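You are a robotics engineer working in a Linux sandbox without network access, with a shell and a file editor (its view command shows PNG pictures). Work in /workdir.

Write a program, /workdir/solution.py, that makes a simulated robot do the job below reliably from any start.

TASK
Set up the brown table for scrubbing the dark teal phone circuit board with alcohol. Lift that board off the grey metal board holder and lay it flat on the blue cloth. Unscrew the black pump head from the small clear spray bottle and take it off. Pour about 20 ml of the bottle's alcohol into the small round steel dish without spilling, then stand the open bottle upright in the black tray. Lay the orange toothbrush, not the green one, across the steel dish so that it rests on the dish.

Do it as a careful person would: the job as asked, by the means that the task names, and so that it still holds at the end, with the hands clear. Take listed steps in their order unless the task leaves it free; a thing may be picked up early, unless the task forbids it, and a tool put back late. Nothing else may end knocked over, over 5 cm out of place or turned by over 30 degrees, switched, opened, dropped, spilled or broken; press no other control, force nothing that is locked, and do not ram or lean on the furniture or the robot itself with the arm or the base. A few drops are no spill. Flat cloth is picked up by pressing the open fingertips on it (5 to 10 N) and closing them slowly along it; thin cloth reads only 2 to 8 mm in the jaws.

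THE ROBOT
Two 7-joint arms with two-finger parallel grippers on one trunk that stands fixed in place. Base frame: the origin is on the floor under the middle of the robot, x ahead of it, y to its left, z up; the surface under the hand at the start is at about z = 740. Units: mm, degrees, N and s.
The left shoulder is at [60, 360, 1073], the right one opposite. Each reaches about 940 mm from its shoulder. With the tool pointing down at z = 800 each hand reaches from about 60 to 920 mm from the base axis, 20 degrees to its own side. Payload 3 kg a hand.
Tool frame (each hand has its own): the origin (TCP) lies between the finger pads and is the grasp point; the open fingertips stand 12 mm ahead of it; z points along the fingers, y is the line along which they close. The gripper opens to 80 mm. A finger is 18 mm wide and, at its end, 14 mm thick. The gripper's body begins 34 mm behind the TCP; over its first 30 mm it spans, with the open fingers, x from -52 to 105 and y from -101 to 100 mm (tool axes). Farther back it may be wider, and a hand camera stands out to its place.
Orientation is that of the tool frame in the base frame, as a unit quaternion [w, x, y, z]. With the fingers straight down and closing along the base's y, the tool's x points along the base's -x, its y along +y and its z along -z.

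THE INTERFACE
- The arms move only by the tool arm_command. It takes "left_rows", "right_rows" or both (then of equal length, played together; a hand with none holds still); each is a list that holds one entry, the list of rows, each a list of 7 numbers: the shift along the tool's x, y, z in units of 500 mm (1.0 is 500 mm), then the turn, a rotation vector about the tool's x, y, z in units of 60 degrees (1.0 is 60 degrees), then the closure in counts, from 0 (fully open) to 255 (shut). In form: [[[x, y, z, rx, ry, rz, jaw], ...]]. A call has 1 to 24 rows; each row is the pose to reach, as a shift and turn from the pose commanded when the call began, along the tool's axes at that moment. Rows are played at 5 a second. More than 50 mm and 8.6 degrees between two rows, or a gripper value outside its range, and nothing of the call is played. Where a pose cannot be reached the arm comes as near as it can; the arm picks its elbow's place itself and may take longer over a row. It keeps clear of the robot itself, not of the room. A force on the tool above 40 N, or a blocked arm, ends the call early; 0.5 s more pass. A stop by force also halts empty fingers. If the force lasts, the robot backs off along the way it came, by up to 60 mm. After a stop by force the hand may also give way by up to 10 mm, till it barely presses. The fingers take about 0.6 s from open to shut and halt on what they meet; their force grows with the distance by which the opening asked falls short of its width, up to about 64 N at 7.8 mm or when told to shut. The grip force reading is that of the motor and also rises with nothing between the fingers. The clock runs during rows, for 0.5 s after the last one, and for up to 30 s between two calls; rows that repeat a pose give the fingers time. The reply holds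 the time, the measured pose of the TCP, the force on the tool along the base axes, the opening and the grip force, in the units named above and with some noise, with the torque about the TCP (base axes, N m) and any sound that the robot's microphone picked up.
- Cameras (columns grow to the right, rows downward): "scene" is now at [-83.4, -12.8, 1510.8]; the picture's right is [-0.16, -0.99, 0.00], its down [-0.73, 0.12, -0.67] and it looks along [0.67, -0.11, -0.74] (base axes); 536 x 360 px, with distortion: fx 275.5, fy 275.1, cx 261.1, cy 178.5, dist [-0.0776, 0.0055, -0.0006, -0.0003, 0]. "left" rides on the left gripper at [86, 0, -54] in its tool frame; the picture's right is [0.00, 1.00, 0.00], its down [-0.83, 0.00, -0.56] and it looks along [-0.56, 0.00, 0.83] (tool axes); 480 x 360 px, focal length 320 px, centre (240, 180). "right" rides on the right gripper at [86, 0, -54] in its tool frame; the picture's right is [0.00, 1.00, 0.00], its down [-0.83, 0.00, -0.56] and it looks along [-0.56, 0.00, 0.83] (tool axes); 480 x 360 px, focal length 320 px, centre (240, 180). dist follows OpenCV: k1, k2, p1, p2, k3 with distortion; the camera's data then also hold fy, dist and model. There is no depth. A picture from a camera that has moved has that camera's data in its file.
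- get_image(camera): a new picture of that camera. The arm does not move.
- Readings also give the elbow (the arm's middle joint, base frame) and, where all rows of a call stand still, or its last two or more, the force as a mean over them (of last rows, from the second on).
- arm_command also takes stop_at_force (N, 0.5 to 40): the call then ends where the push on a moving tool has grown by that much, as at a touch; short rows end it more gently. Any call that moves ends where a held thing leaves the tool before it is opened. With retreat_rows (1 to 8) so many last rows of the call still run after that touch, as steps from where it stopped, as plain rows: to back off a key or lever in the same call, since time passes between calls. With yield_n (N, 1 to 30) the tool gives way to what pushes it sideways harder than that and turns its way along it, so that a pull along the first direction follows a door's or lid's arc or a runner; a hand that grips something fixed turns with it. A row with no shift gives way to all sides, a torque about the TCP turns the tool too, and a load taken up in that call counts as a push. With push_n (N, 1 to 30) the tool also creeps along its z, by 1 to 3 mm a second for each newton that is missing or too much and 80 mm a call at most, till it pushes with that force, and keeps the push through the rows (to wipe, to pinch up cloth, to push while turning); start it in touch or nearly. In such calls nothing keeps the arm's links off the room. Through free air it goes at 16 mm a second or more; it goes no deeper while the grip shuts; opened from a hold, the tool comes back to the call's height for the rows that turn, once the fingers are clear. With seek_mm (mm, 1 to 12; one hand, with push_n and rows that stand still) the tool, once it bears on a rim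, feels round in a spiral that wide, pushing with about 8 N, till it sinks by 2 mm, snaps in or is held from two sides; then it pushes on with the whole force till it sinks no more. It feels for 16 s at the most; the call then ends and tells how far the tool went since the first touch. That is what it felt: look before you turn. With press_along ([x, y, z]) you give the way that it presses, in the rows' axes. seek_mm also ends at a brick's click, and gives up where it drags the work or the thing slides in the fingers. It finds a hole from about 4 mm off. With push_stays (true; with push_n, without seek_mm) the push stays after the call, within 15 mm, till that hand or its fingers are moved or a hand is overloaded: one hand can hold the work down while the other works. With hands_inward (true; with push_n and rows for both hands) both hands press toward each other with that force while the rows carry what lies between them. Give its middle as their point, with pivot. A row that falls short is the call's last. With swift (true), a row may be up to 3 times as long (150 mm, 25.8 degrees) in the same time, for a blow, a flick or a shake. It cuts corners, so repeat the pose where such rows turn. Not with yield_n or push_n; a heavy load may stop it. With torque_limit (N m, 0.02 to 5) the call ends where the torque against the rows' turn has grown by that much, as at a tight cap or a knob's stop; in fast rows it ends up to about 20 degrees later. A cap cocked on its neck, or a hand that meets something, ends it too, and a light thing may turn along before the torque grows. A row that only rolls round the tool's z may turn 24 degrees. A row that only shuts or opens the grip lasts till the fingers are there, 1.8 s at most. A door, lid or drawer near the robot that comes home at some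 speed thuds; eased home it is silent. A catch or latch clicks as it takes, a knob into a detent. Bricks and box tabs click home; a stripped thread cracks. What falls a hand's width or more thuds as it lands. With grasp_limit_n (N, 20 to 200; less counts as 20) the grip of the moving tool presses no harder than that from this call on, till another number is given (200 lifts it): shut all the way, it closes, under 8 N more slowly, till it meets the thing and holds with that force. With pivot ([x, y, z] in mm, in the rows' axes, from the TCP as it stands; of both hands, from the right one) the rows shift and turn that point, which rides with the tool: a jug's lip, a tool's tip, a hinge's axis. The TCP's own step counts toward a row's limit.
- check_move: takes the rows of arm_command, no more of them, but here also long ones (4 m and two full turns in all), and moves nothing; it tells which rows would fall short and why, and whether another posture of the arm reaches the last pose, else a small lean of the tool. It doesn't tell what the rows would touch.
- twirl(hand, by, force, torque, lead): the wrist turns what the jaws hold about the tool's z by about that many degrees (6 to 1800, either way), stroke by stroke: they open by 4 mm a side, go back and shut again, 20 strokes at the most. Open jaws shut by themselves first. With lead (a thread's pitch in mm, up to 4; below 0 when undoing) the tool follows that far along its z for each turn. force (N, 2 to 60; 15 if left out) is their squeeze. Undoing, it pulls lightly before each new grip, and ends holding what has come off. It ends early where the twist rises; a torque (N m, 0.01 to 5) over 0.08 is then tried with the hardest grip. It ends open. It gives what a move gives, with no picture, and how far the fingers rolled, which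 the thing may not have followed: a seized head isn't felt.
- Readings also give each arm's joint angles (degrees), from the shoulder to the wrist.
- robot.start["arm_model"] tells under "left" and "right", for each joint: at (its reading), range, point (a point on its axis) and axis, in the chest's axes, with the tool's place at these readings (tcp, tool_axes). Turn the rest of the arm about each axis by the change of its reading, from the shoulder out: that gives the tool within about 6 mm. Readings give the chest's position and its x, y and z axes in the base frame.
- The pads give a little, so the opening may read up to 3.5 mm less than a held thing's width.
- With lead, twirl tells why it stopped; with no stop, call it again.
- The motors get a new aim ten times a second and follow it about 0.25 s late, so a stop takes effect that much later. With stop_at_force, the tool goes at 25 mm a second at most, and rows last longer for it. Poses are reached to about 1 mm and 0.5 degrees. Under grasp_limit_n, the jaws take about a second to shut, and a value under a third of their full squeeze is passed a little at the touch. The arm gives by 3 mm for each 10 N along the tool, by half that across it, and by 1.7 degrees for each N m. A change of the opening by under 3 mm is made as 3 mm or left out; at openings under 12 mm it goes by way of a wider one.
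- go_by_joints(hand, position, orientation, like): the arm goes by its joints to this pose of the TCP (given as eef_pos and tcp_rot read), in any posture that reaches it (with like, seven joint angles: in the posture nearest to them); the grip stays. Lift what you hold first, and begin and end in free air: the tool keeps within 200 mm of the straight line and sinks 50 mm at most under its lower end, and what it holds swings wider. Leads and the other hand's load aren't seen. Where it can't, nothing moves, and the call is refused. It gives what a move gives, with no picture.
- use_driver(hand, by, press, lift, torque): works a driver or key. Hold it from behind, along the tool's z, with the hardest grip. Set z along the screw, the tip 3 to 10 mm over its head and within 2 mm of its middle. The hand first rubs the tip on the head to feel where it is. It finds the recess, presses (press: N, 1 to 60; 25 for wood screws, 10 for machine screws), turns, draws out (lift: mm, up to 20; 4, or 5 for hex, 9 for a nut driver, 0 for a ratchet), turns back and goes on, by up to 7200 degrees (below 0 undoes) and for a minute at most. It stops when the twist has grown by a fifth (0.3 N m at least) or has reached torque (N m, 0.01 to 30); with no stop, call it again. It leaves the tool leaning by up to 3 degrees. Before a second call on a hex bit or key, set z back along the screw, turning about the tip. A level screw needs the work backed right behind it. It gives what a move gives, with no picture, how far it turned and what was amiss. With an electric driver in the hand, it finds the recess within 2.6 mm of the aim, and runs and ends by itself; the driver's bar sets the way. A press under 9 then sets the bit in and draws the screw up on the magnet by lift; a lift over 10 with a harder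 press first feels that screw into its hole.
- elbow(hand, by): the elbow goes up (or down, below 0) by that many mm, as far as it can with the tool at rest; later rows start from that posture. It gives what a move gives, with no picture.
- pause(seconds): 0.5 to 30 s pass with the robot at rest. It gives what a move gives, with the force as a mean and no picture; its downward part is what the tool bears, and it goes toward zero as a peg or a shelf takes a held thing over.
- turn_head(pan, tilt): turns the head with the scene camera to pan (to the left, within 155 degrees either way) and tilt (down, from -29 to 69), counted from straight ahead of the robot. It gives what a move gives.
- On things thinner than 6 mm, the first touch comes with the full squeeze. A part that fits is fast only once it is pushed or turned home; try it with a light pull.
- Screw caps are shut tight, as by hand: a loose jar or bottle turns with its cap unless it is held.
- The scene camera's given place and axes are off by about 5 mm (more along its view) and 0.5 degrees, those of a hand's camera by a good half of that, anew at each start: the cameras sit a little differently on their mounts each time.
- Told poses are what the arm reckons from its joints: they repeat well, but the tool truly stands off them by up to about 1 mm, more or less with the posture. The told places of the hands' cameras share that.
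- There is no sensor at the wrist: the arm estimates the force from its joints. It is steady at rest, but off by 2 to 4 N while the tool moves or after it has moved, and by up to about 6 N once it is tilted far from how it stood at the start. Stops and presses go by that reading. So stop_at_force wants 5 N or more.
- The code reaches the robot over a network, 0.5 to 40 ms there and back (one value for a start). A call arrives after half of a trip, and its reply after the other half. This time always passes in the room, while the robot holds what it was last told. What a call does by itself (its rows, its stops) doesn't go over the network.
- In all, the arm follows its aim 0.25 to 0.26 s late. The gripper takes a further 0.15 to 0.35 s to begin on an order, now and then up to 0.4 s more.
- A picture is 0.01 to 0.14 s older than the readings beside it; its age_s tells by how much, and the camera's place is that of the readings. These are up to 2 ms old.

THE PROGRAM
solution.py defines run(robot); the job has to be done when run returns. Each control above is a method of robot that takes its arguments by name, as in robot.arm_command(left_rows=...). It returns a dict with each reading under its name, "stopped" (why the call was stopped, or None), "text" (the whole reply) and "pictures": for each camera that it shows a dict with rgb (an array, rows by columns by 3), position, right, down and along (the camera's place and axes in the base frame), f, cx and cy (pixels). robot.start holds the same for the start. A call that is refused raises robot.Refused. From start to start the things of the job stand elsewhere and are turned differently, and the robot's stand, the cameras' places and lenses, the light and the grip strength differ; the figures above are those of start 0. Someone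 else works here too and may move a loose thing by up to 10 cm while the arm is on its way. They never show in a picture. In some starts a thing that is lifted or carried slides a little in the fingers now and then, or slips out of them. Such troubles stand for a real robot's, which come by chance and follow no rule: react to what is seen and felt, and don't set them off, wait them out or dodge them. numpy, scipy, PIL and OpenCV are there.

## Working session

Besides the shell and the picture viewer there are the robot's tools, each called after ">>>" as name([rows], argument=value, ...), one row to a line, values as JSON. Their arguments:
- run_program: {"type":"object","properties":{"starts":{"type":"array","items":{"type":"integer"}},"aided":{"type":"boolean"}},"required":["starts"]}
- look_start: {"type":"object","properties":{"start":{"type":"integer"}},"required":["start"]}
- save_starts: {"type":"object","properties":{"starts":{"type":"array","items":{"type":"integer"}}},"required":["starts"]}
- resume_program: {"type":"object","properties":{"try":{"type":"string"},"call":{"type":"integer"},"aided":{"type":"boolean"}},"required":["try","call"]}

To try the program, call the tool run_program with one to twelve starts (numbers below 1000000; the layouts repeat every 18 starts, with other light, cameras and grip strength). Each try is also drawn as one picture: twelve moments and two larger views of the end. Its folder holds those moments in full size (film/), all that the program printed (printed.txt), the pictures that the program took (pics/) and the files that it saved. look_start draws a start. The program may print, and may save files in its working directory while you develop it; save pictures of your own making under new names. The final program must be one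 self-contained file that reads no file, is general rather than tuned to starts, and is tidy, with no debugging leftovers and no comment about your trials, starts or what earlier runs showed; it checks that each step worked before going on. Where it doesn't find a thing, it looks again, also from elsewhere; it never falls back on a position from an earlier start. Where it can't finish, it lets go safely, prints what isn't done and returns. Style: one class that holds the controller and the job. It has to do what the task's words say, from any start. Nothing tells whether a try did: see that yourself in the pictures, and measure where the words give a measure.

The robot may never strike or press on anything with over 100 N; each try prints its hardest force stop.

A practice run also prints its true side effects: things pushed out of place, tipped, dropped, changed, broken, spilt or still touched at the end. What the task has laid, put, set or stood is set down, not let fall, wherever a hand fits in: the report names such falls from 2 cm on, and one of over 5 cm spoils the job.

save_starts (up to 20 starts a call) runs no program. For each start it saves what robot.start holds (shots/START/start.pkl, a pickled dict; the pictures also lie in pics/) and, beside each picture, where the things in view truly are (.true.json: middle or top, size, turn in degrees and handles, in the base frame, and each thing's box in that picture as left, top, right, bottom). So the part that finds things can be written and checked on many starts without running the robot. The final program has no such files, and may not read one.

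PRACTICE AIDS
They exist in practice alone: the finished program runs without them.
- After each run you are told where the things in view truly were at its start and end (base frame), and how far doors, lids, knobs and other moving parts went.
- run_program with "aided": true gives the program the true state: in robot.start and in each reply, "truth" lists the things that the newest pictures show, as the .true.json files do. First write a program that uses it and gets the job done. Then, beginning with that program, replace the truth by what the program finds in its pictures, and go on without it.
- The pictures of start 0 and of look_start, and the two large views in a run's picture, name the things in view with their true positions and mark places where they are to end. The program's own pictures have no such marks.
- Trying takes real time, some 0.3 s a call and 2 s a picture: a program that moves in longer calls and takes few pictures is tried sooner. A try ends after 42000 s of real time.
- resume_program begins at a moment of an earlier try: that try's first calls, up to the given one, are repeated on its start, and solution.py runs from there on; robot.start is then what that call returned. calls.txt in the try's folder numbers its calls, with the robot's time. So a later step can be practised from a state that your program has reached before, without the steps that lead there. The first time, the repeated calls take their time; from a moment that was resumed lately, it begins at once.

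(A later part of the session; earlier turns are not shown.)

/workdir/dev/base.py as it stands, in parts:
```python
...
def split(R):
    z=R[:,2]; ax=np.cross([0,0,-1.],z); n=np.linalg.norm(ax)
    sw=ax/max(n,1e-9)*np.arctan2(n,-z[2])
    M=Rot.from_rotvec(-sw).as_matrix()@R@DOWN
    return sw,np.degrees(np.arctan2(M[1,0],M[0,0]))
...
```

```bash
cd /workdir; ls runs/012_start1; head -52 runs/012_start1/printed.txt | cut -c1-190 | sed 's/stopped in row.*got/STOP/'
```

```text
calls.txt
film
film.png
log.pkl
pics
printed.txt
solution.py
[5.0] survey scene L[ 399  399 1099] 80.0 R[ 400 -399 1100] 80.0 | 
[7.9] board_far left L[569 241 919] 80.0 R[ 400 -399 1100] 80.0 | 
[11.8] board_near left L[621 226 825] 64.0 R[ 400 -399 1100] 80.0 | toothbrush [930 300 748] y-82.0 t0
[12.8] board_pre left L[620 229 789] 64.0 R[ 400 -399 1100] 80.0 | toothbrush [ 702 -288  748] y52.0 t0; toothbrush [930 300 748] y-82.0 t0
board gap 49.6 [620.6 229.5 773.8]
[18.2] board_held left L[620 228 799] 49.6 R[ 400 -399 1100] 80.0 | mainboard [621 220 792] y-90.0 t1; toothbrush [ 702 -288  748] y52.0 t0; toothbrush [930 300 748] y-82.0 t0
[19.9] board_held left L[620 228 903] 49.6 R[ 400 -399 1100] 80.0 | mainboard [620 220 896] y-90.0 t1; toothbrush [ 702 -288  748] y52.0 t0; toothbrush [930 300 748] y-82.0 t0
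back 10
[23.4] cloth_far left L[793 -45 903] 49.6 R[ 400 -399 1100] 80.0 | mainboard [801 -50 896] y-29.0 t1; toothbrush [ 702 -288  748] y52.0 t0; toothbrush [930 300 748] y-82.0 t0
back 10
[25.3] cloth_near left L[794 -46 814] 49.6 R[ 400 -399 1100] 80.0 | mainboard [802 -51 806] y-29.0 t1; toothbrush [ 702 -288  748] y52.0 t0; toothbrush [930 300 748] y-82.0 t0
SHORT left STOP [794.5 -47.3 757.9
board down 3.308890084531299
[35.8] board_done left L[794 -47 850] 64.4 R[ 400 -399 1100] 80.0 | mainboard [802 -53 747] y-28.0 t0; toothbrush [ 702 -288  748] y52.0 t0; toothbrush [930 300 748] y-82.0 t0
[46.3] bottle_far right L[598 187 884] 64.4 R[ 540 -139 1003] 80.0 | toothbrush [ 702 -288  748] y52.0 t0; toothbrush [930 300 748] y-82.0 t0
[48.1] bottle_near right L[598 186 884] 64.4 R[ 600 -129  905] 60.0 | toothbrush [ 702 -288  748] y52.0 t0; toothbrush [930 300 748] y-82.0 t0
[50.1] bottle_pre right L[598 186 884] 64.4 R[ 600 -128  843] 60.0 | toothbrush [ 702 -288  748] y52.0 t0; toothbrush [930 300 748] y-82.0 t0
cap gap 24.1
[54.4] bottle_held right L[598 186 884] 64.4 R[ 599 -128  873] 24.1 | bottle [ 600 -129  823] y-90.0 t0; toothbrush [ 702 -288  748] y52.0 t0; head [ 600 -129  831] y-90.0 t0; toothbrush [93
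[56.4] bottle_held right L[598 186 884] 64.4 R[559 -29 950] 24.1 | bottle [560 -30 899] y-90.0 t0; toothbrush [ 702 -288  748] y52.0 t0; head [560 -30 907] y-90.0 t0; toothbrush [930 300 748
SHORT left None [576.7  53.5 934.7] [573.38396631  45.90424479 935.27549589]
[57.9] level0 left L[576  53 934] 64.4 R[560 -34 951] 24.1 | bottle [561 -34 900] y-90.0 t1; toothbrush [ 702 -288  748] y52.0 t0; head [561 -34 908] y-90.0 t1
SHORT left None [578.2  80.8 886.9] [580.83778132  88.17693036 885.        ]
[59.5] level0b left L[578  80 886] 64.4 R[559 -30 950] 24.1 | bottle [560 -30 899] y-90.0 t0; head [560 -30 907] y-90.0 t0; toothbrush [930 300 748] y-82.0 t0
[60.6] take_near left L[570  29 884] 64.4 R[559 -30 950] 24.1 | toothbrush [ 702 -288  748] y52.0 t0
body gap 36.3
[64.0] left_held left L[559 -29 883] 36.3 R[559 -30 950] 24.1 | 
it has come off its thread and is still held -630.0 stopped: it has come off its thread and is still held
[101.7] twirled right L[559 -29 885] 36.1 R[559 -29 960] 23.9 | head [560 -29 918] y-180.0 t0
[101.7] left_held left L[559 -29 885] 36.1 R[559 -29 960] 23.9 | 
SHORT right STOP [559.6 -29.3 954
[105.9] cap_loose right L[559 -28 883] 36.1 R[559 -29 954] 60.0 | head [560 -30 912] y-180.0 t0
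[-49.4, 45.6, 51.9, 117.0, 55.7, 72.6, 41.6]
[122.9] cap_side_far right L[559 -28 883] 36.1 R[ 586 -177  954] 60.0 | 
[124.0] cap_side_near right L[559 -28 883] 36.1 R[569 -79 954] 60.0 | 
cap gap 24.1
[131.5] pump_held right L[559 -29 883] 36.1 R[ 559  -30 1070] 24.1 | head [ 559  -30 1027] y-180.0 t0
spot (60.0, np.float64(530.0), -150, 0)
[140.2] pump_over right L[559 -28 883] 36.1 R[ 530 -148  829] 24.1 | head [ 573 -149  829] y-90.0 t91
SHORT right STOP [ 531.5 -149.2  
[146.3] pump_done right L[559 -29 883] 36.1 R[ 531 -149  849] 50.2 | head [ 574 -147  753] y-90.0 t90
[151.7] prepour scene L[559 -29 883] 36.1 R[ 397 -398 1100] 50.2 | 
pour az (97.5, -150, np.float64(56.24937974701841), np.float64(31.92409597883273))
SHORT left None [739.2 141.6 874.7] [764.05814859 162.17201087 874.47041775]
[161.2] dish_left left L[739 141 874] 36.1 R[ 398 -398 1100] 50.2 | bottle [729 134 884] y-125.0 t50; toothbrush [930 300 748] y-82.0 t0
[163.0] dish_left2 left L[707 129 804] 36.1 R[ 398 -398 1100] 50.2 | bottle [696 123 812] y-127.0 t59; toothbrush [ 702 -288  748] y52.0 t0; toothbrush [930 300 748] y-82.0 t0
[163.0] pour scene L[707 129 804] 36.1 R[ 398 -398 1100] 50.2 | toothbrush [ 702 -288  748] y52.0 t0; toothbrush [930 300 748] y-82.0 t0
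tilt 88.94472832332005
[170.4] poured left L[700 125 772] 35.9 R[ 398 -398 1100] 50.2 | bottle [688 118 777] y-118.0 t69; toothbrush [ 702 -288  748] y52.0 t0; toothbrush [930 300 748] y-82.0 t0
[180.0] left_held left L[558 -28 883] 35.9 R[ 398 -398 1100] 50.2 | bottle [558 -30 899] y-88.0 t1; toothbrush [ 702 -288  748] y52.0 t0
[183.5] neck_far right L[558 -29 884] 35.9 R[ 529  -25 1039] 55.1 | bottle [558 -30 899] y-88.0 t0
[184.8] neck_near right L[558 -28 884] 35.9 R[543 -28 981] 55.1 | 
```

View /workdir/runs/012_start1/film.png

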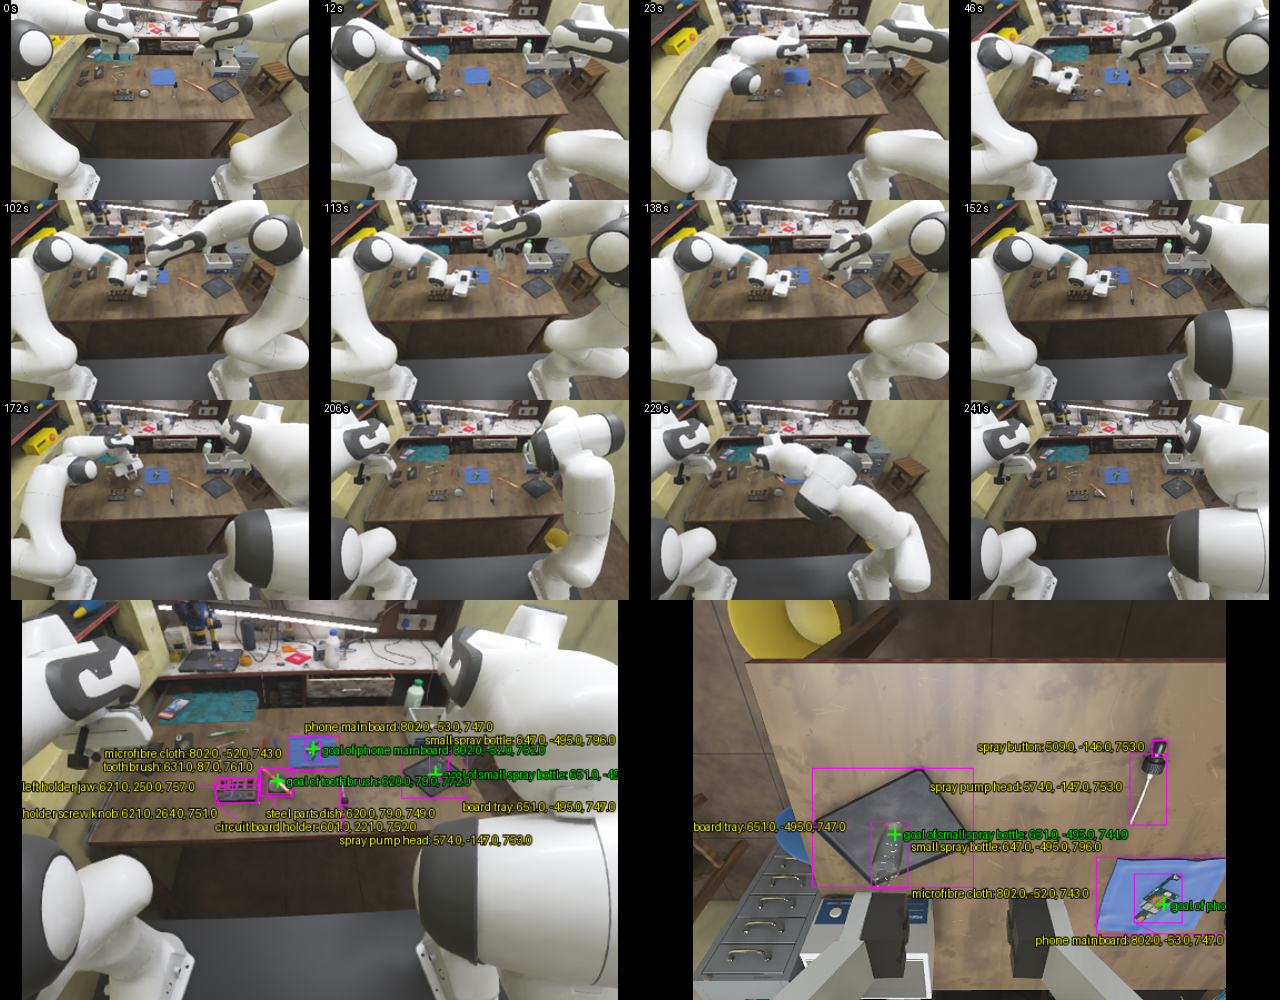

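```bash
cd /workdir; cat > dev/tags.py <<'EOF'
import sys,pickle,glob,numpy as np
from PIL import Image,ImageDraw
# usage: tags.py out cols scale crop|- runglob tag...
out,cols,sc,box,rg=sys.argv[1],int(sys.argv[2]),float(sys.argv[3]),sys.argv[4],sys.argv[5]; tags=sys.argv[6:]
ims=[]
for f in sorted(sum([glob.glob(f'/workdir/runs/{g}/log.pkl') for g in rg.split(',')],[])):
    for e in pickle.load(open(f,'rb')):
        if e['tag'] in tags:
            i=Image.fromarray(e['pic']['rgb'])
            if box!='-': i=i.crop(tuple(int(x) for x in box.split(',')))
            i=i.resize((int(i.width*sc),int(i.height*sc)),Image.BICUBIC); ImageDraw.Draw(i).text((2,2),f.split('/')[-2].replace('start','')+' '+e['tag'],fill=(255,0,0)); ims.append(i)
w=max(i.width for i in ims);h=max(i.height for i in ims)
W=Image.new('RGB',(w*cols,h*((len(ims)+cols-1)//cols)))
for k,i in enumerate(ims): W.paste(i,((k%cols)*w,(k//cols)*h))
W.save(out); print(len(ims),W.size)
EOF
python3 dev/tags.py pics/a.png 4 0.95 - '012*' survey level0 level0b level1 level1b dish_left brush_done board_held
```

```text
9 (2036, 1026)
```

View /workdir/pics/a.png

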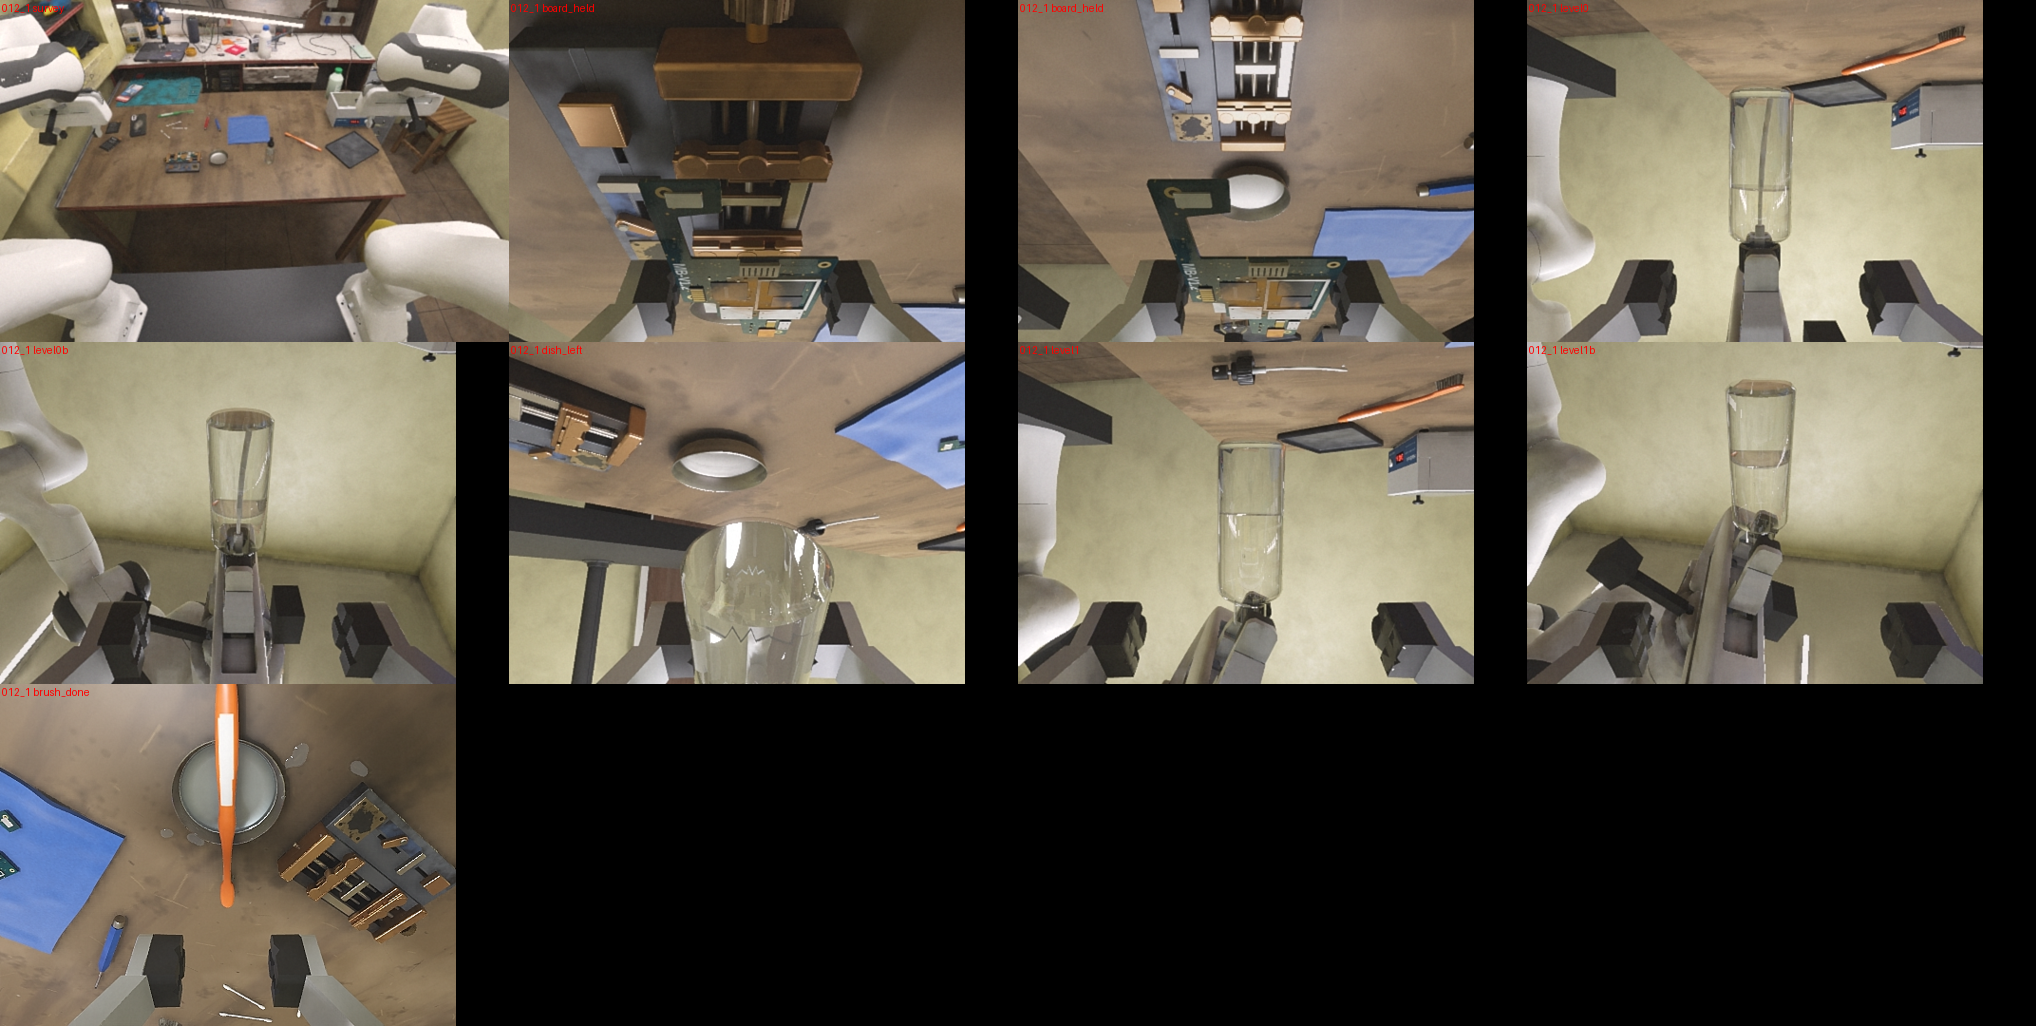

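```bash
cd /workdir; ls; ls dev runs shots; cat dev/base.py
```

```text
dev
pics
runs
shots
solution.py
start0
dev:
aided.py
base.py
crop.py
mont.py
pour.py
t1.py
tags.py

runs:
002_start0
003_start1
004_start0
005_start0
006_start0
007_start0
008_start0
009_start0
010_start0
011_start1
012_start1

shots:
0
1
10
11
12
13
14
15
16
17
2
3
4
5
6
7
8
9
import numpy as np, cv2, json, pickle
from scipy.spatial.transform import Rotation as Rot
def Rq(q): return Rot.from_quat([q[1],q[2],q[3],q[0]]).as_matrix()
def qR(R):
    q=Rot.from_matrix(R).as_quat(); return [float(q[3]),float(q[0]),float(q[1]),float(q[2])]
DOWN=np.diag([-1.,1,-1])
def Rz(a): return Rot.from_euler('z',a,degrees=True).as_matrix()
def Ry(a): return Rot.from_euler('y',a,degrees=True).as_matrix()
def Rx(a): return Rot.from_euler('x',a,degrees=True).as_matrix()
def ori(az,tilt=0,roll=0): return Rz(az)@Ry(-tilt)@DOWN@Rz(roll)
class C:
    def __init__(s,robot):
        s.r=robot; s.last=robot.start; s.jaw={'left':0,'right':0}; s.truth={}
        s.note(robot.start)
    def note(s,rep):
        if 'left_eef_pos' in rep: s.last=rep
        tr=rep.get('truth')
        if tr:
            if isinstance(tr,dict): tr=tr.get('things',tr)
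            for t in tr: s.truth[t['name']]=t
        return rep
    def pose(s,h): return np.array(s.last[h+'_eef_pos']),Rq(s.last[h+'_tcp_rot'])
    def move(s,h,p,R=None,jaw=None,step=40,astep=7,**kw):
        for it in range(6):
            p0,R0=s.pose(h)
            if R is None: R=R0
            if jaw is not None: s.jaw[h]=jaw
            d=R0.T@(np.array(p,float)-p0); w=Rot.from_matrix(R0.T@R).as_rotvec(degrees=True)
            n=max(1,int(np.ceil(max(np.linalg.norm(d)/step,np.linalg.norm(w)/astep))))
            rows=[[*(d*k/n/500),*(w*k/n/60),s.jaw[h]] for k in range(1,min(n,24)+1)]
            rep=s.note(s.r.arm_command(**{h+'_rows':[[[float(x) for x in r] for r in rows]]},**kw))
            if n<=24 or rep['stopped']: break
        p1,R1=s.pose(h)
        print('move',h,np.round(p,1),'err',np.round(p1-p,1),round(float(np.degrees(Rot.from_matrix(R1.T@R).magnitude())),1),rep['stopped'],rep[h+'_joint angles'],rep[h+'_force'],rep[h+'_finger_gap'])
        return rep
    def look(s,cam):
        rep=s.note(s.r.get_image(camera=cam)); return rep['pictures'][cam]
    def aim(s,h,target,R,dist):
        cam=np.array([86,0,-54.]); al=np.array([-.563,0,.826])
        return s.move(h,np.array(target,float)-R@(cam+al*dist),R)
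class Kin:
    def __init__(s,m,chest=(0,0,1073.)):
        s.at=np.array(m['at']); s.rng=np.array(m['range']); s.pt=np.array(m['point'])+chest; s.ax=np.array(m['axis']); s.ax/=np.linalg.norm(s.ax,axis=1)[:,None]
        s.tcp=np.array(m['tcp'])+chest; s.R=np.array(m['tool_axes']).T
        s.K=[np.array([[0,-a[2],a[1]],[a[2],0,-a[0]],[-a[1],a[0],0]]) for a in s.ax]
    def fk(s,q):
        R=np.eye(3);t=np.zeros(3);P=[];A=[]
        for i,a in enumerate(np.radians(q-s.at)):
            P.append(R@s.pt[i]+t);A.append(R@s.ax[i])
            Ri=np.eye(3)+np.sin(a)*s.K[i]+(1-np.cos(a))*s.K[i]@s.K[i]
            t=t+R@(s.pt[i]-Ri@s.pt[i]);R=R@Ri
        return R@s.tcp+t,R@s.R,np.array(P),np.array(A)
    def ik(s,p,R,q,like=None,it=60,margin=3):
        q=np.array(q,float); like=q.copy() if like is None else np.array(like,float)
        for k in range(it):
            p1,R1,P,A=s.fk(q)
            e=np.r_[(p-p1)/300,Rot.from_matrix(R@R1.T).as_rotvec()]
            J=np.vstack([np.cross(A,p1-P).T/300,A.T])
            Ji=J.T@np.linalg.inv(J@J.T+1e-3*np.eye(6))
            mid=s.rng.mean(1); half=(s.rng[:,1]-s.rng[:,0])/2; u=(q-mid)/half
            g=np.radians(like-q)*0.05-0.3*u**11
            dq=Ji@e+((np.eye(7)-Ji@J)@g if k<it-8 else 0)
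            dq*=min(1,0.3/max(np.abs(dq).max(),1e-9))
            q=np.clip(q+np.degrees(dq),s.rng[:,0]+margin,s.rng[:,1]-margin)
        p1,R1,P,A=s.fk(q)
        return q,np.linalg.norm(p-p1)+5*np.degrees(Rot.from_matrix(R@R1.T).magnitude()),P
def gapjaw(g): return float(np.clip(255*(1-g/80),0,255))
def show(rep,h):
    print('  >',rep['t'],rep['stopped'],rep[h+'_eef_pos'],rep[h+'_force'],rep[h+'_ft_torque'],'gap',rep[h+'_finger_gap'],rep[h+'_gripper_force'],{k:v for k,v in rep.items() if not k.startswith(('left_','right_','chest','head','left j','right j')) and k not in('text','truth','pictures','t','stopped')})
def tr(rep,*names):
    for t in rep.get('truth',[]):
        if t['name'] in names: print('   T',t)
def goj(c,h,p,R,like):
    rep=c.note(c.r.go_by_joints(hand=h,position=[float(x) for x in p],orientation=qR(R),like=[float(x) for x in like]))
    print('goj',h,rep[h+'_eef_pos'],rep[h+'_joint angles'],rep['stopped']); return rep
def T(c,cam,*names): tr(c.note(c.r.get_image(camera=cam)),*names)
SIDE={'left':1,'right':-1}
def split(R):
    z=R[:,2]; ax=np.cross([0,0,-1.],z); n=np.linalg.norm(ax)
    sw=ax/max(n,1e-9)*np.arctan2(n,-z[2])
    M=Rot.from_rotvec(-sw).as_matrix()@R@DOWN
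    return sw,np.degrees(np.arctan2(M[1,0],M[0,0]))
def join(sw,psi): return Rot.from_rotvec(sw).as_matrix()@Rz(psi)@DOWN
def wrap(a,c=0): return (a-c+180)%360-180+c
def ang(A,B): return np.degrees(Rot.from_matrix(A.T@B).magnitude())
class C2(C):
    def __init__(s,robot):
        super().__init__(robot); s.cmd={h:s.pose(h) for h in SIDE}; s.quiet=False
    def follow(s,h,poses,**kw):
        for i in range(0,len(poses),24):
            p0,R0=s.cmd[h]; part=poses[i:i+24]
            rows=[[float(x) for x in (*(R0.T@(p-p0)/500),*(Rot.from_matrix(R0.T@R).as_rotvec(degrees=True)/60),s.jaw[h])] for p,R in part]
            rep=s.note(s.r.arm_command(**{h+'_rows':[rows]},**kw))
            p,R=s.pose(h); s.cmd[h]=part[-1]
            if rep['stopped'] or np.linalg.norm(p-part[-1][0])>5 or ang(R,part[-1][1])>3:
                s.cmd[h]=(p,R); print('SHORT',h,rep['stopped'],p,part[-1][0]); break
        return rep
    def move(s,h,p,R=None,jaw=None,step=40,astep=7,**kw):
        p0,R0=s.cmd[h]; p=np.array(p,float)
        if R is None: R=R0
        if jaw is not None: s.jaw[h]=jaw
        (w0,a0),(w1,a1)=split(R0),split(R)
        def head(p): return np.degrees(np.arctan2(p[1]-360*SIDE[h],p[0]-60))
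        a0=wrap(a0,head(p0)+SIDE[h]*s.last[h+'_joint angles'][6]); a1=wrap(a1,head(p)-45*SIDE[h])
        if ang(R0,R)<30: a1=wrap(a1,a0)
        n=max(1,int(np.ceil(max(np.linalg.norm(p-p0)/step,(np.degrees(np.linalg.norm(w1-w0))+abs(a1-a0))/astep))))
        rep=s.follow(h,[(p0+(p-p0)*u,join(w0+(w1-w0)*u,a0+(a1-a0)*u)) for u in np.arange(1,n+1)/n],**kw)
        p1,R1=s.pose(h)
        if not s.quiet: print('move',h,np.round(p),'err',np.round(p1-p,1),round(ang(R1,R),1),np.round(rep[h+'_joint angles']).astype(int),rep[h+'_finger_gap'])
        return rep
    def goj(s,h,p,R,like):
        rep=goj(s,h,p,R,like); s.cmd[h]=(np.array(p,float),R); return rep
    def tilt(s): return np.degrees(np.arccos(-s.pose('left')[1][2,0]))
```

```bash
cd /workdir; cat dev/aided.py; cat dev/tags.py dev/mont.py dev/crop.py
```

```text
exec(open('/workdir/dev/base.py').read())
TABLE=740.
PROF=np.array([(s,np.interp(s,[0,15,17,20,24,104],[10.5,10.5,13.5,17,19,19])) for s in np.arange(0,104.1,.5)])
def lip_h(th,fwd,clear=2.5):
    t=np.radians(th); s,r=PROF.T
    x=fwd-s*np.sin(t)+(r-9)*np.cos(t); z=-s*np.cos(t)-(r-9)*np.sin(t)
    need=clear+np.where(np.abs(x+40)<=clear,19,0)+np.where(x>-40,6,0)*(np.abs(x+40)>clear)
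    return float((need-z).max())
KEYS=['phone mainboard','microfibre cloth','small spray bottle','spray pump head','steel parts dish','black board tray','toothbrush','circuit board holder']
class A(C2):
    def __init__(s,robot):
        s.prev={}; super().__init__(robot); s.kin={h:Kin(pickle.load(open('/workdir/shots/0/start.pkl','rb'))['arm_model'][h]) for h in SIDE}; s.log=[]; s.quiet=True
    def look(s,cam,tag=''):
        rep=s.note(s.r.get_image(camera=cam)); pic=rep['pictures'][cam]
        s.log.append(dict(tag=tag,cam=cam,pic=pic,state={k:v for k,v in s.last.items() if k not in('pictures','text')},truth=dict(s.truth)))
        out=[]
        for t in rep.get('truth',[]):
            if t['name'] in KEYS:
                v=(tuple(t.get('centre',t.get('top'))),t.get('yaw'),t.get('tilt'))
                o=s.prev.get(t['name'])
                if o is not None and (np.abs(np.subtract(v[0],o[0])).max()>1.5 or v[2]!=o[2]): out.append(f"{t['name'].split()[-1]} {np.int_(v[0])} y{v[1]} t{v[2]}")
                s.prev[t['name']]=v
        print(f"[{s.last['t']}] {tag} {cam} L{np.int_(s.pose('left')[0])} {s.last['left_finger_gap']} R{np.int_(s.pose('right')[0])} {s.last['right_finger_gap']} |",'; '.join(out))
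        return pic
    def where(s,n):
        t=s.truth[n]; return np.array(t.get('centre',t.get('top')),float),t.get('yaw',0)
    def solve(s,h,p,R):
        sg=SIDE[h]; head=np.degrees(np.arctan2(p[1]-360*sg,p[0]-60)); sw,psi=split(R); psi=wrap(psi,head-45*sg)
        K=s.kin[h]; q=np.array([-sg*head,25,0,115,0,40,np.clip(sg*(psi-head),-200,110)])
        like=q.copy()
        for u in (0.5,1):
            q,e,P=K.ik(np.array(p,float),join(sw*u,psi),q,like=like,it=25)
        m=min(np.minimum(q-K.rng[:,0],K.rng[:,1]-q).min(),q[3]-30)
        return (m if e<1 else -e),q
    def grip(s,h,gap=None,force=None):
        kw={} if force is None else dict(grasp_limit_n=force)
        s.jaw[h]=255 if gap is None else gapjaw(gap)
        rep=s.follow(h,[s.cmd[h]]*3,**kw); return rep[h+'_finger_gap']
    def park(s,h): s.move(h,[400,400*SIDE[h],1100],ori(0))
    def rise(s,h,z): p,R=s.cmd[h]; s.move(h,[p[0],p[1],max(z,p[2])],step=20)
    def hover(s,h,name,fn,tag):
        for k in range(4):
            w=s.where(name); p,R=fn(*w); s.move(h,p,R); s.look(h,tag)
            if np.linalg.norm(s.where(name)[0]-w[0])<3: return p,R
            print('MOVED',name)
        return p,R
    def board(s):
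        b,yaw=s.where('phone mainboard')
        s.aim('left',b,ori(-20),250); s.look('left','board_far')
        def fn(b,yaw): return b+Rz(yaw)@[-5,0,0]+[0,0,60],ori(wrap(2*yaw,-180)/2,15)
        s.jaw['left']=gapjaw(64)
        p,R=s.hover('left','phone mainboard',fn,'board_near')
        g=p.copy(); g[2]=762.5; g-=R[:,2]*12
        s.move('left',g+[0,0,15],R,step=20); s.look('left','board_pre')
        rep=s.move('left',g,R,step=3,stop_at_force=6)
        print('board gap',s.grip('left',force=20),s.pose('left')[0])
        s.move('left',g+[0,0,25],step=6); s.look('left','board_held')
        s.move('left',g+[0,0,130],step=20); s.look('left','board_held')
        def place(cl,_):
            best=None
            for back in np.arange(0,60,10):
                u=cl[:2]-[60,360]; az=np.degrees(np.arctan2(u[1],u[0])); q=cl.copy(); q[:2]-=u/np.linalg.norm(u)*back
                q[2]=745+g[2]-764.5
                if s.solve('left',q,ori(az,15))[0]>8: break
            print('back',back)
            return q+[0,0,150 if not s.low else 60],ori(az,15)
        s.low=False; p,R=s.hover('left','microfibre cloth',place,'cloth_far')
        s.low=True; p,R=s.hover('left','microfibre cloth',place,'cloth_near')
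        s.move('left',p-[0,0,45],step=15)
        s.move('left',p-[0,0,66],step=3,stop_at_force=5); print('board down',s.pose('left')[0][2]-(p[2]-60))
        s.grip('left',64); s.rise('left',850); s.look('left','board_done')
        s.rise('left',960)
    def bottle(s):
        S=np.array([560,-30,885.]); RL=ori(-100,90); s.S=S; s.RL=RL
        s.move('left',[560,300,1000],ori(-90,30))
        s.move('left',S-RL[:,2]*220,RL)
        b,_=s.where('small spray bottle')
        s.aim('right',b+[0,0,50],ori(10),260); s.look('right','bottle_far')
        s.jaw['right']=gapjaw(60)
        p,R=s.hover('right','small spray bottle',lambda b,y:(np.r_[b[:2],905],ori(-10)),'bottle_near')
        g=np.r_[p[:2],843.]
        s.move('right',g,step=10); s.look('right','bottle_pre')
        print('cap gap',s.grip('right',force=40))
        s.move('right',g+[0,0,30],step=8); s.look('right','bottle_held')
        s.move('right',S+[0,0,65],step=20); s.look('right','bottle_held')
        s.level('level0')
        s.move('left',S-RL[:,2]*60,RL); s.look('left','take_near')
        s.move('left',S,RL,step=15)
        print('body gap',s.grip('left',force=60)); s.look('left','left_held')
        for k in range(3):
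            rep=s.note(s.r.twirl(hand='right',by=-720,force=40,lead=-3,torque=1.5)); s.cmd['right']=s.pose('right')
            print(rep['stopped'],rep.get('fingers rolled'),rep['text'].splitlines()[-1])
            if 'come off' in rep['text']: break
        s.look('right','twirled'); s.look('left','left_held')
        p,R=s.pose('right')
        s.move('right',[p[0],p[1],S[2]+65+2],step=1,stop_at_force=5)
        s.grip('right',60); s.look('right','cap_loose')
        s.rise('right',1040)
        s.move('right',[S[0],S[1]-120,1040],ori(90,0))
        s.move('right',[S[0],S[1]-140,1040],ori(0,0))
        RR=ori(100,90,180); G=S+[0,0,70]
        s.move('right',[S[0],S[1]-200,1020],ori(-60,0))
        s.move('right',G-RR[:,2]*150,RR); print(s.last['right_joint angles']); s.look('right','cap_side_far')
        s.move('right',G-RR[:,2]*50,RR); s.look('right','cap_side_near')
        s.move('right',G,RR,step=12)
        print('cap gap',s.grip('right',force=30))
        s.move('right',G+[0,0,15],step=5); s.move('right',G+[0,0,115],step=15); s.look('right','pump_held')
        s.move('right',G+[0,0,115]-RR[:,2]*120,step=20)
        # free spot
        obs=[(s.where('steel parts dish')[0],75),(s.where('microfibre cloth')[0],130),(s.where('black board tray')[0],125),(s.where('circuit board holder')[0],90)]
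        tb,ty=s.where('toothbrush'); obs+=[(tb+Rz(ty)@[u,0,0],25) for u in range(-90,91,30)]
        best=None
        x0=b[0]
        for x in np.arange(x0-70,x0+130,20):
            for y in range(-330,60,20):
                for az in (-60,-30,0,30,60,90):
                    pts=[np.array([x,y,0])+Rz(az)@[u,0,0] for u in (-30,0,30,60,95)]
                    d=min(np.linalg.norm((q-o)[:2])-r for q in pts for o,r in obs)
                    sc=min(d,60)-abs(y+150)*.02-abs(az)*.02
                    if best is None or sc>best[0]: best=(sc,x,y,az)
        _,x,y,az=best; print('spot',best)
        s.move('right',[560,-250,930],ori(-40))
        s.move('right',[x,y,830],ori(az)); s.look('right','pump_over')
        s.move('right',[x,y,765],step=20); s.move('right',[x,y,748],step=3,stop_at_force=5)
        s.grip('right',50); s.rise('right',850); s.look('right','pump_done')
    def level(s,tag):
        R=ori(-100,56); c=s.S+[0,0,10]
        keep=s.cmd['left']
        s.aim('left',c,R,170); s.look('left',tag)
        s.move('left',s.S-s.RL[:,2]*120,s.RL); s.look('left',tag+'b')
    def pour(s,top=89,hold=3):
        D,_=s.where('steel parts dish')
        if s.solve('right',D+[-30,-60,170],ori(45))[0]>0:
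            s.rise('right',950); s.move('right',[500,-200,1000],ori(30))
        s.park('right'); s.look('scene','prepour')
        obs=[(s.where('microfibre cloth')[0],120),(s.where('black board tray')[0],115),(s.where('spray pump head')[0],80)]
        hc,_=s.where('circuit board holder'); obs+=[(hc+[u,v,0],25) for u in (-25,25) for v in (-45,0,45,65)]
        tb,ty=s.where('toothbrush'); obs+=[(tb+Rz(ty)@[u,0,0],10) for u in range(-90,91,30)]
        def pose(D,az,th,h=None,fwd=-28):
            R=ori(az,90-th); lip=np.r_[D[:2],TABLE]+Rz(az)[:,0]*fwd+[0,0,lip_h(th,fwd) if h is None else h]
            return lip-R@np.array([-66,0,9.]),R
        def choose(D):
            best=None
            for az in range(-180,31,15):
                d=min(np.linalg.norm((D-Rz(az)[:,0]*u-o)[:2])-r for u in (60,90,120,140) for o,r in obs)
                m=min(s.solve('left',*pose(D,az,th))[0] for th in (55,90))
                sc=min(d,55)+min(m,15)*3-abs(az+100)*.05
                if best is None or sc>best[0]: best=(sc,az,d,m)
            print('pour az',best); return best[1]
        for k in range(3):
            D,_=s.where('steel parts dish'); az=choose(D)
            p,R=s.cmd['left']; s.move('left',p,ori(-100,45),astep=4) if k==0 else None
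            s.move('left',*pose(D,az,50,170,-110),step=20,astep=4); s.look('left','dish_left')
            s.move('left',*pose(D,az,60,90,-40),step=15,astep=4); s.look('left','dish_left2'); s.look('scene','pour')
            if np.linalg.norm(s.where('steel parts dish')[0]-D)<3: break
            print('MOVED dish'); s.rise('left',900)
        s.move('left',*pose(D,az,70),astep=2,step=10)
        s.follow('left',[pose(D,az,t) for t in [74,78,82,86]+[top]*hold]); print('tilt',s.tilt())
        s.follow('left',[pose(D,az,t) for t in (84,77,70)])
        s.note(s.r.pause(seconds=2)); s.look('left','poured')
        s.move('left',*pose(D,az,50,130),step=15,astep=4)
        s.move('left',s.S,ori(-100,45),step=20,astep=4); s.move('left',s.S,s.RL,astep=4); s.look('left','left_held')
    def tray(s):
        S=s.S; RN=ori(-10,25,0); RN=Rot.from_rotvec(-25*ori(-10)[:,1],degrees=True).as_matrix()@ori(-10)
        N=S+[0,0,59]+np.array([0,0,2.])
        s.jaw['right']=gapjaw(55)
        s.move('right',N-RN[:,2]*70+[0,0,30],RN); s.look('right','neck_far')
        s.move('right',N-RN[:,2]*40,RN,step=15); s.look('right','neck_near')
        s.move('right',N,RN,step=10); s.look('right','neck_pre')
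        print('neck gap',s.grip('right',force=40),s.last['right_joint angles'])
        s.grip('left',80); s.move('left',S-s.RL[:,2]*60,step=15); s.look('right','neck_held')
        s.level('level1')
        s.move('left',[560,300,1000],ori(-90,30)); s.park('left')
        def fn(t,yaw):
            u=t[:2]-[60,-360]; az0=np.degrees(np.arctan2(u[1],u[0]))
            for back in (0,15,30,45):
                q=t.copy(); q[:2]-=u/np.linalg.norm(u)*back; q[2]=744+99
                m,az=max((min(s.solve('right',q,ori(az0+a,25))[0],20)-abs(a)*.05,az0+a) for a in (0,30,60,90))
                if m>8: break
            print('tray',back,az,m)
            return q+[0,0,s.up],ori(az,25)
        s.up=100; s.hover('right','black board tray',fn,'tray_far')
        s.up=40; p,R=s.hover('right','black board tray',fn,'tray_near')
        s.move('right',p-[0,0,30],step=10); s.move('right',p-[0,0,46],step=2,stop_at_force=5); print('bottle down',s.pose('right')[0][2])
        s.grip('right',55); p,R=s.cmd['right']; s.move('right',p-R[:,2]*60,step=12); s.look('right','tray_done'); s.rise('right',960)
    def brush(s):
        tb,ty=s.where('toothbrush')
        s.aim('right',tb,ori(10),280); s.look('right','brush_far')
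        D,_=s.where('steel parts dish')
        tilt=0 if s.solve('right',np.r_[D[:2],770],ori(40))[0]>15 else 20
        def fn(tb,ty):
            g=tb+Rz(ty)@[s.off,0,0]; g[2]=741.5+12+(3 if tilt else 0)
            m,az=max((min(s.solve('right',g,ori(a,tilt))[0],30)-abs(wrap(a-30))*.05,a) for a in (ty,ty+180))
            return g+[0,0,70],ori(az,tilt)
        s.off=-12; s.jaw['right']=gapjaw(40)
        p,R=s.hover('right','toothbrush',fn,'brush_near')
        s.move('right',p-[0,0,55],step=20); s.look('right','brush_pre'); s.move('right',p-[0,0,70],step=3,stop_at_force=6)
        print('brush gap',s.grip('right',force=25),s.pose('right')[0]); z=s.cmd['right'][0][2]
        s.move('right',p-[0,0,45],step=6); s.look('right','brush_held'); s.rise('right',900); s.look('right','brush_held')
        def fn(D,_):
            az=np.degrees(np.arctan2(D[1]+360,D[0]-60)); return np.r_[D[:2],z+19+s.up],ori(az,tilt)
        s.up=130; s.hover('right','steel parts dish',fn,'brushdish_far')
        s.up=50; p,R=s.hover('right','steel parts dish',fn,'brushdish_near')
        s.move('right',p-[0,0,42],step=15); s.move('right',p-[0,0,58],step=2,stop_at_force=5); print('brush down',s.pose('right')[0][2]-z)
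        s.grip('right',30); s.move('right',p,step=10); s.rise('right',900); s.look('right','brush_done')
        s.park('right'); s.look('scene','end')
    def all(s):
        try:
            s.park('left'); s.park('right'); s.note(s.r.turn_head(pan=-3,tilt=50)); s.look('scene','survey')
            s.board(); s.bottle(); s.pour(); s.tray(); s.brush()
        finally:
            pickle.dump(s.log,open('log.pkl','wb'))
import sys,pickle,glob,numpy as np
from PIL import Image,ImageDraw
# usage: tags.py out cols scale crop|- runglob tag...
out,cols,sc,box,rg=sys.argv[1],int(sys.argv[2]),float(sys.argv[3]),sys.argv[4],sys.argv[5]; tags=sys.argv[6:]
ims=[]
for f in sorted(sum([glob.glob(f'/workdir/runs/{g}/log.pkl') for g in rg.split(',')],[])):
    for e in pickle.load(open(f,'rb')):
        if e['tag'] in tags:
            i=Image.fromarray(e['pic']['rgb'])
            if box!='-': i=i.crop(tuple(int(x) for x in box.split(',')))
            i=i.resize((int(i.width*sc),int(i.height*sc)),Image.BICUBIC); ImageDraw.Draw(i).text((2,2),f.split('/')[-2].replace('start','')+' '+e['tag'],fill=(255,0,0)); ims.append(i)
w=max(i.width for i in ims);h=max(i.height for i in ims)
W=Image.new('RGB',(w*cols,h*((len(ims)+cols-1)//cols)))
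for k,i in enumerate(ims): W.paste(i,((k%cols)*w,(k//cols)*h))
W.save(out); print(len(ims),W.size)
import sys
from PIL import Image
out=sys.argv[1]; cols=int(sys.argv[2]); sc=float(sys.argv[3]); fs=sys.argv[4:]
ims=[Image.open(f).convert('RGB') for f in fs]
ims=[i.resize((int(i.width*sc),int(i.height*sc)),Image.BICUBIC) for i in ims]
w=max(i.width for i in ims);h=max(i.height for i in ims)
W=Image.new('RGB',(w*cols,h*((len(ims)+cols-1)//cols)))
for k,i in enumerate(ims): W.paste(i,((k%cols)*w,(k//cols)*h))
W.save(out)
import sys
from PIL import Image
out=sys.argv[1]; cols=int(sys.argv[2]); sc=float(sys.argv[3]); box=tuple(int(x) for x in sys.argv[4].split(',')); fs=sys.argv[5:]
ims=[Image.open(f).convert('RGB').crop(box) for f in fs]
ims=[i.resize((int(i.width*sc),int(i.height*sc)),Image.BICUBIC) for i in ims]
w=max(i.width for i in ims);h=max(i.height for i in ims)
W=Image.new('RGB',(w*cols,h*((len(ims)+cols-1)//cols)))
for k,i in enumerate(ims): W.paste(i,((k%cols)*w,(k//cols)*h))
W.save(out)
```

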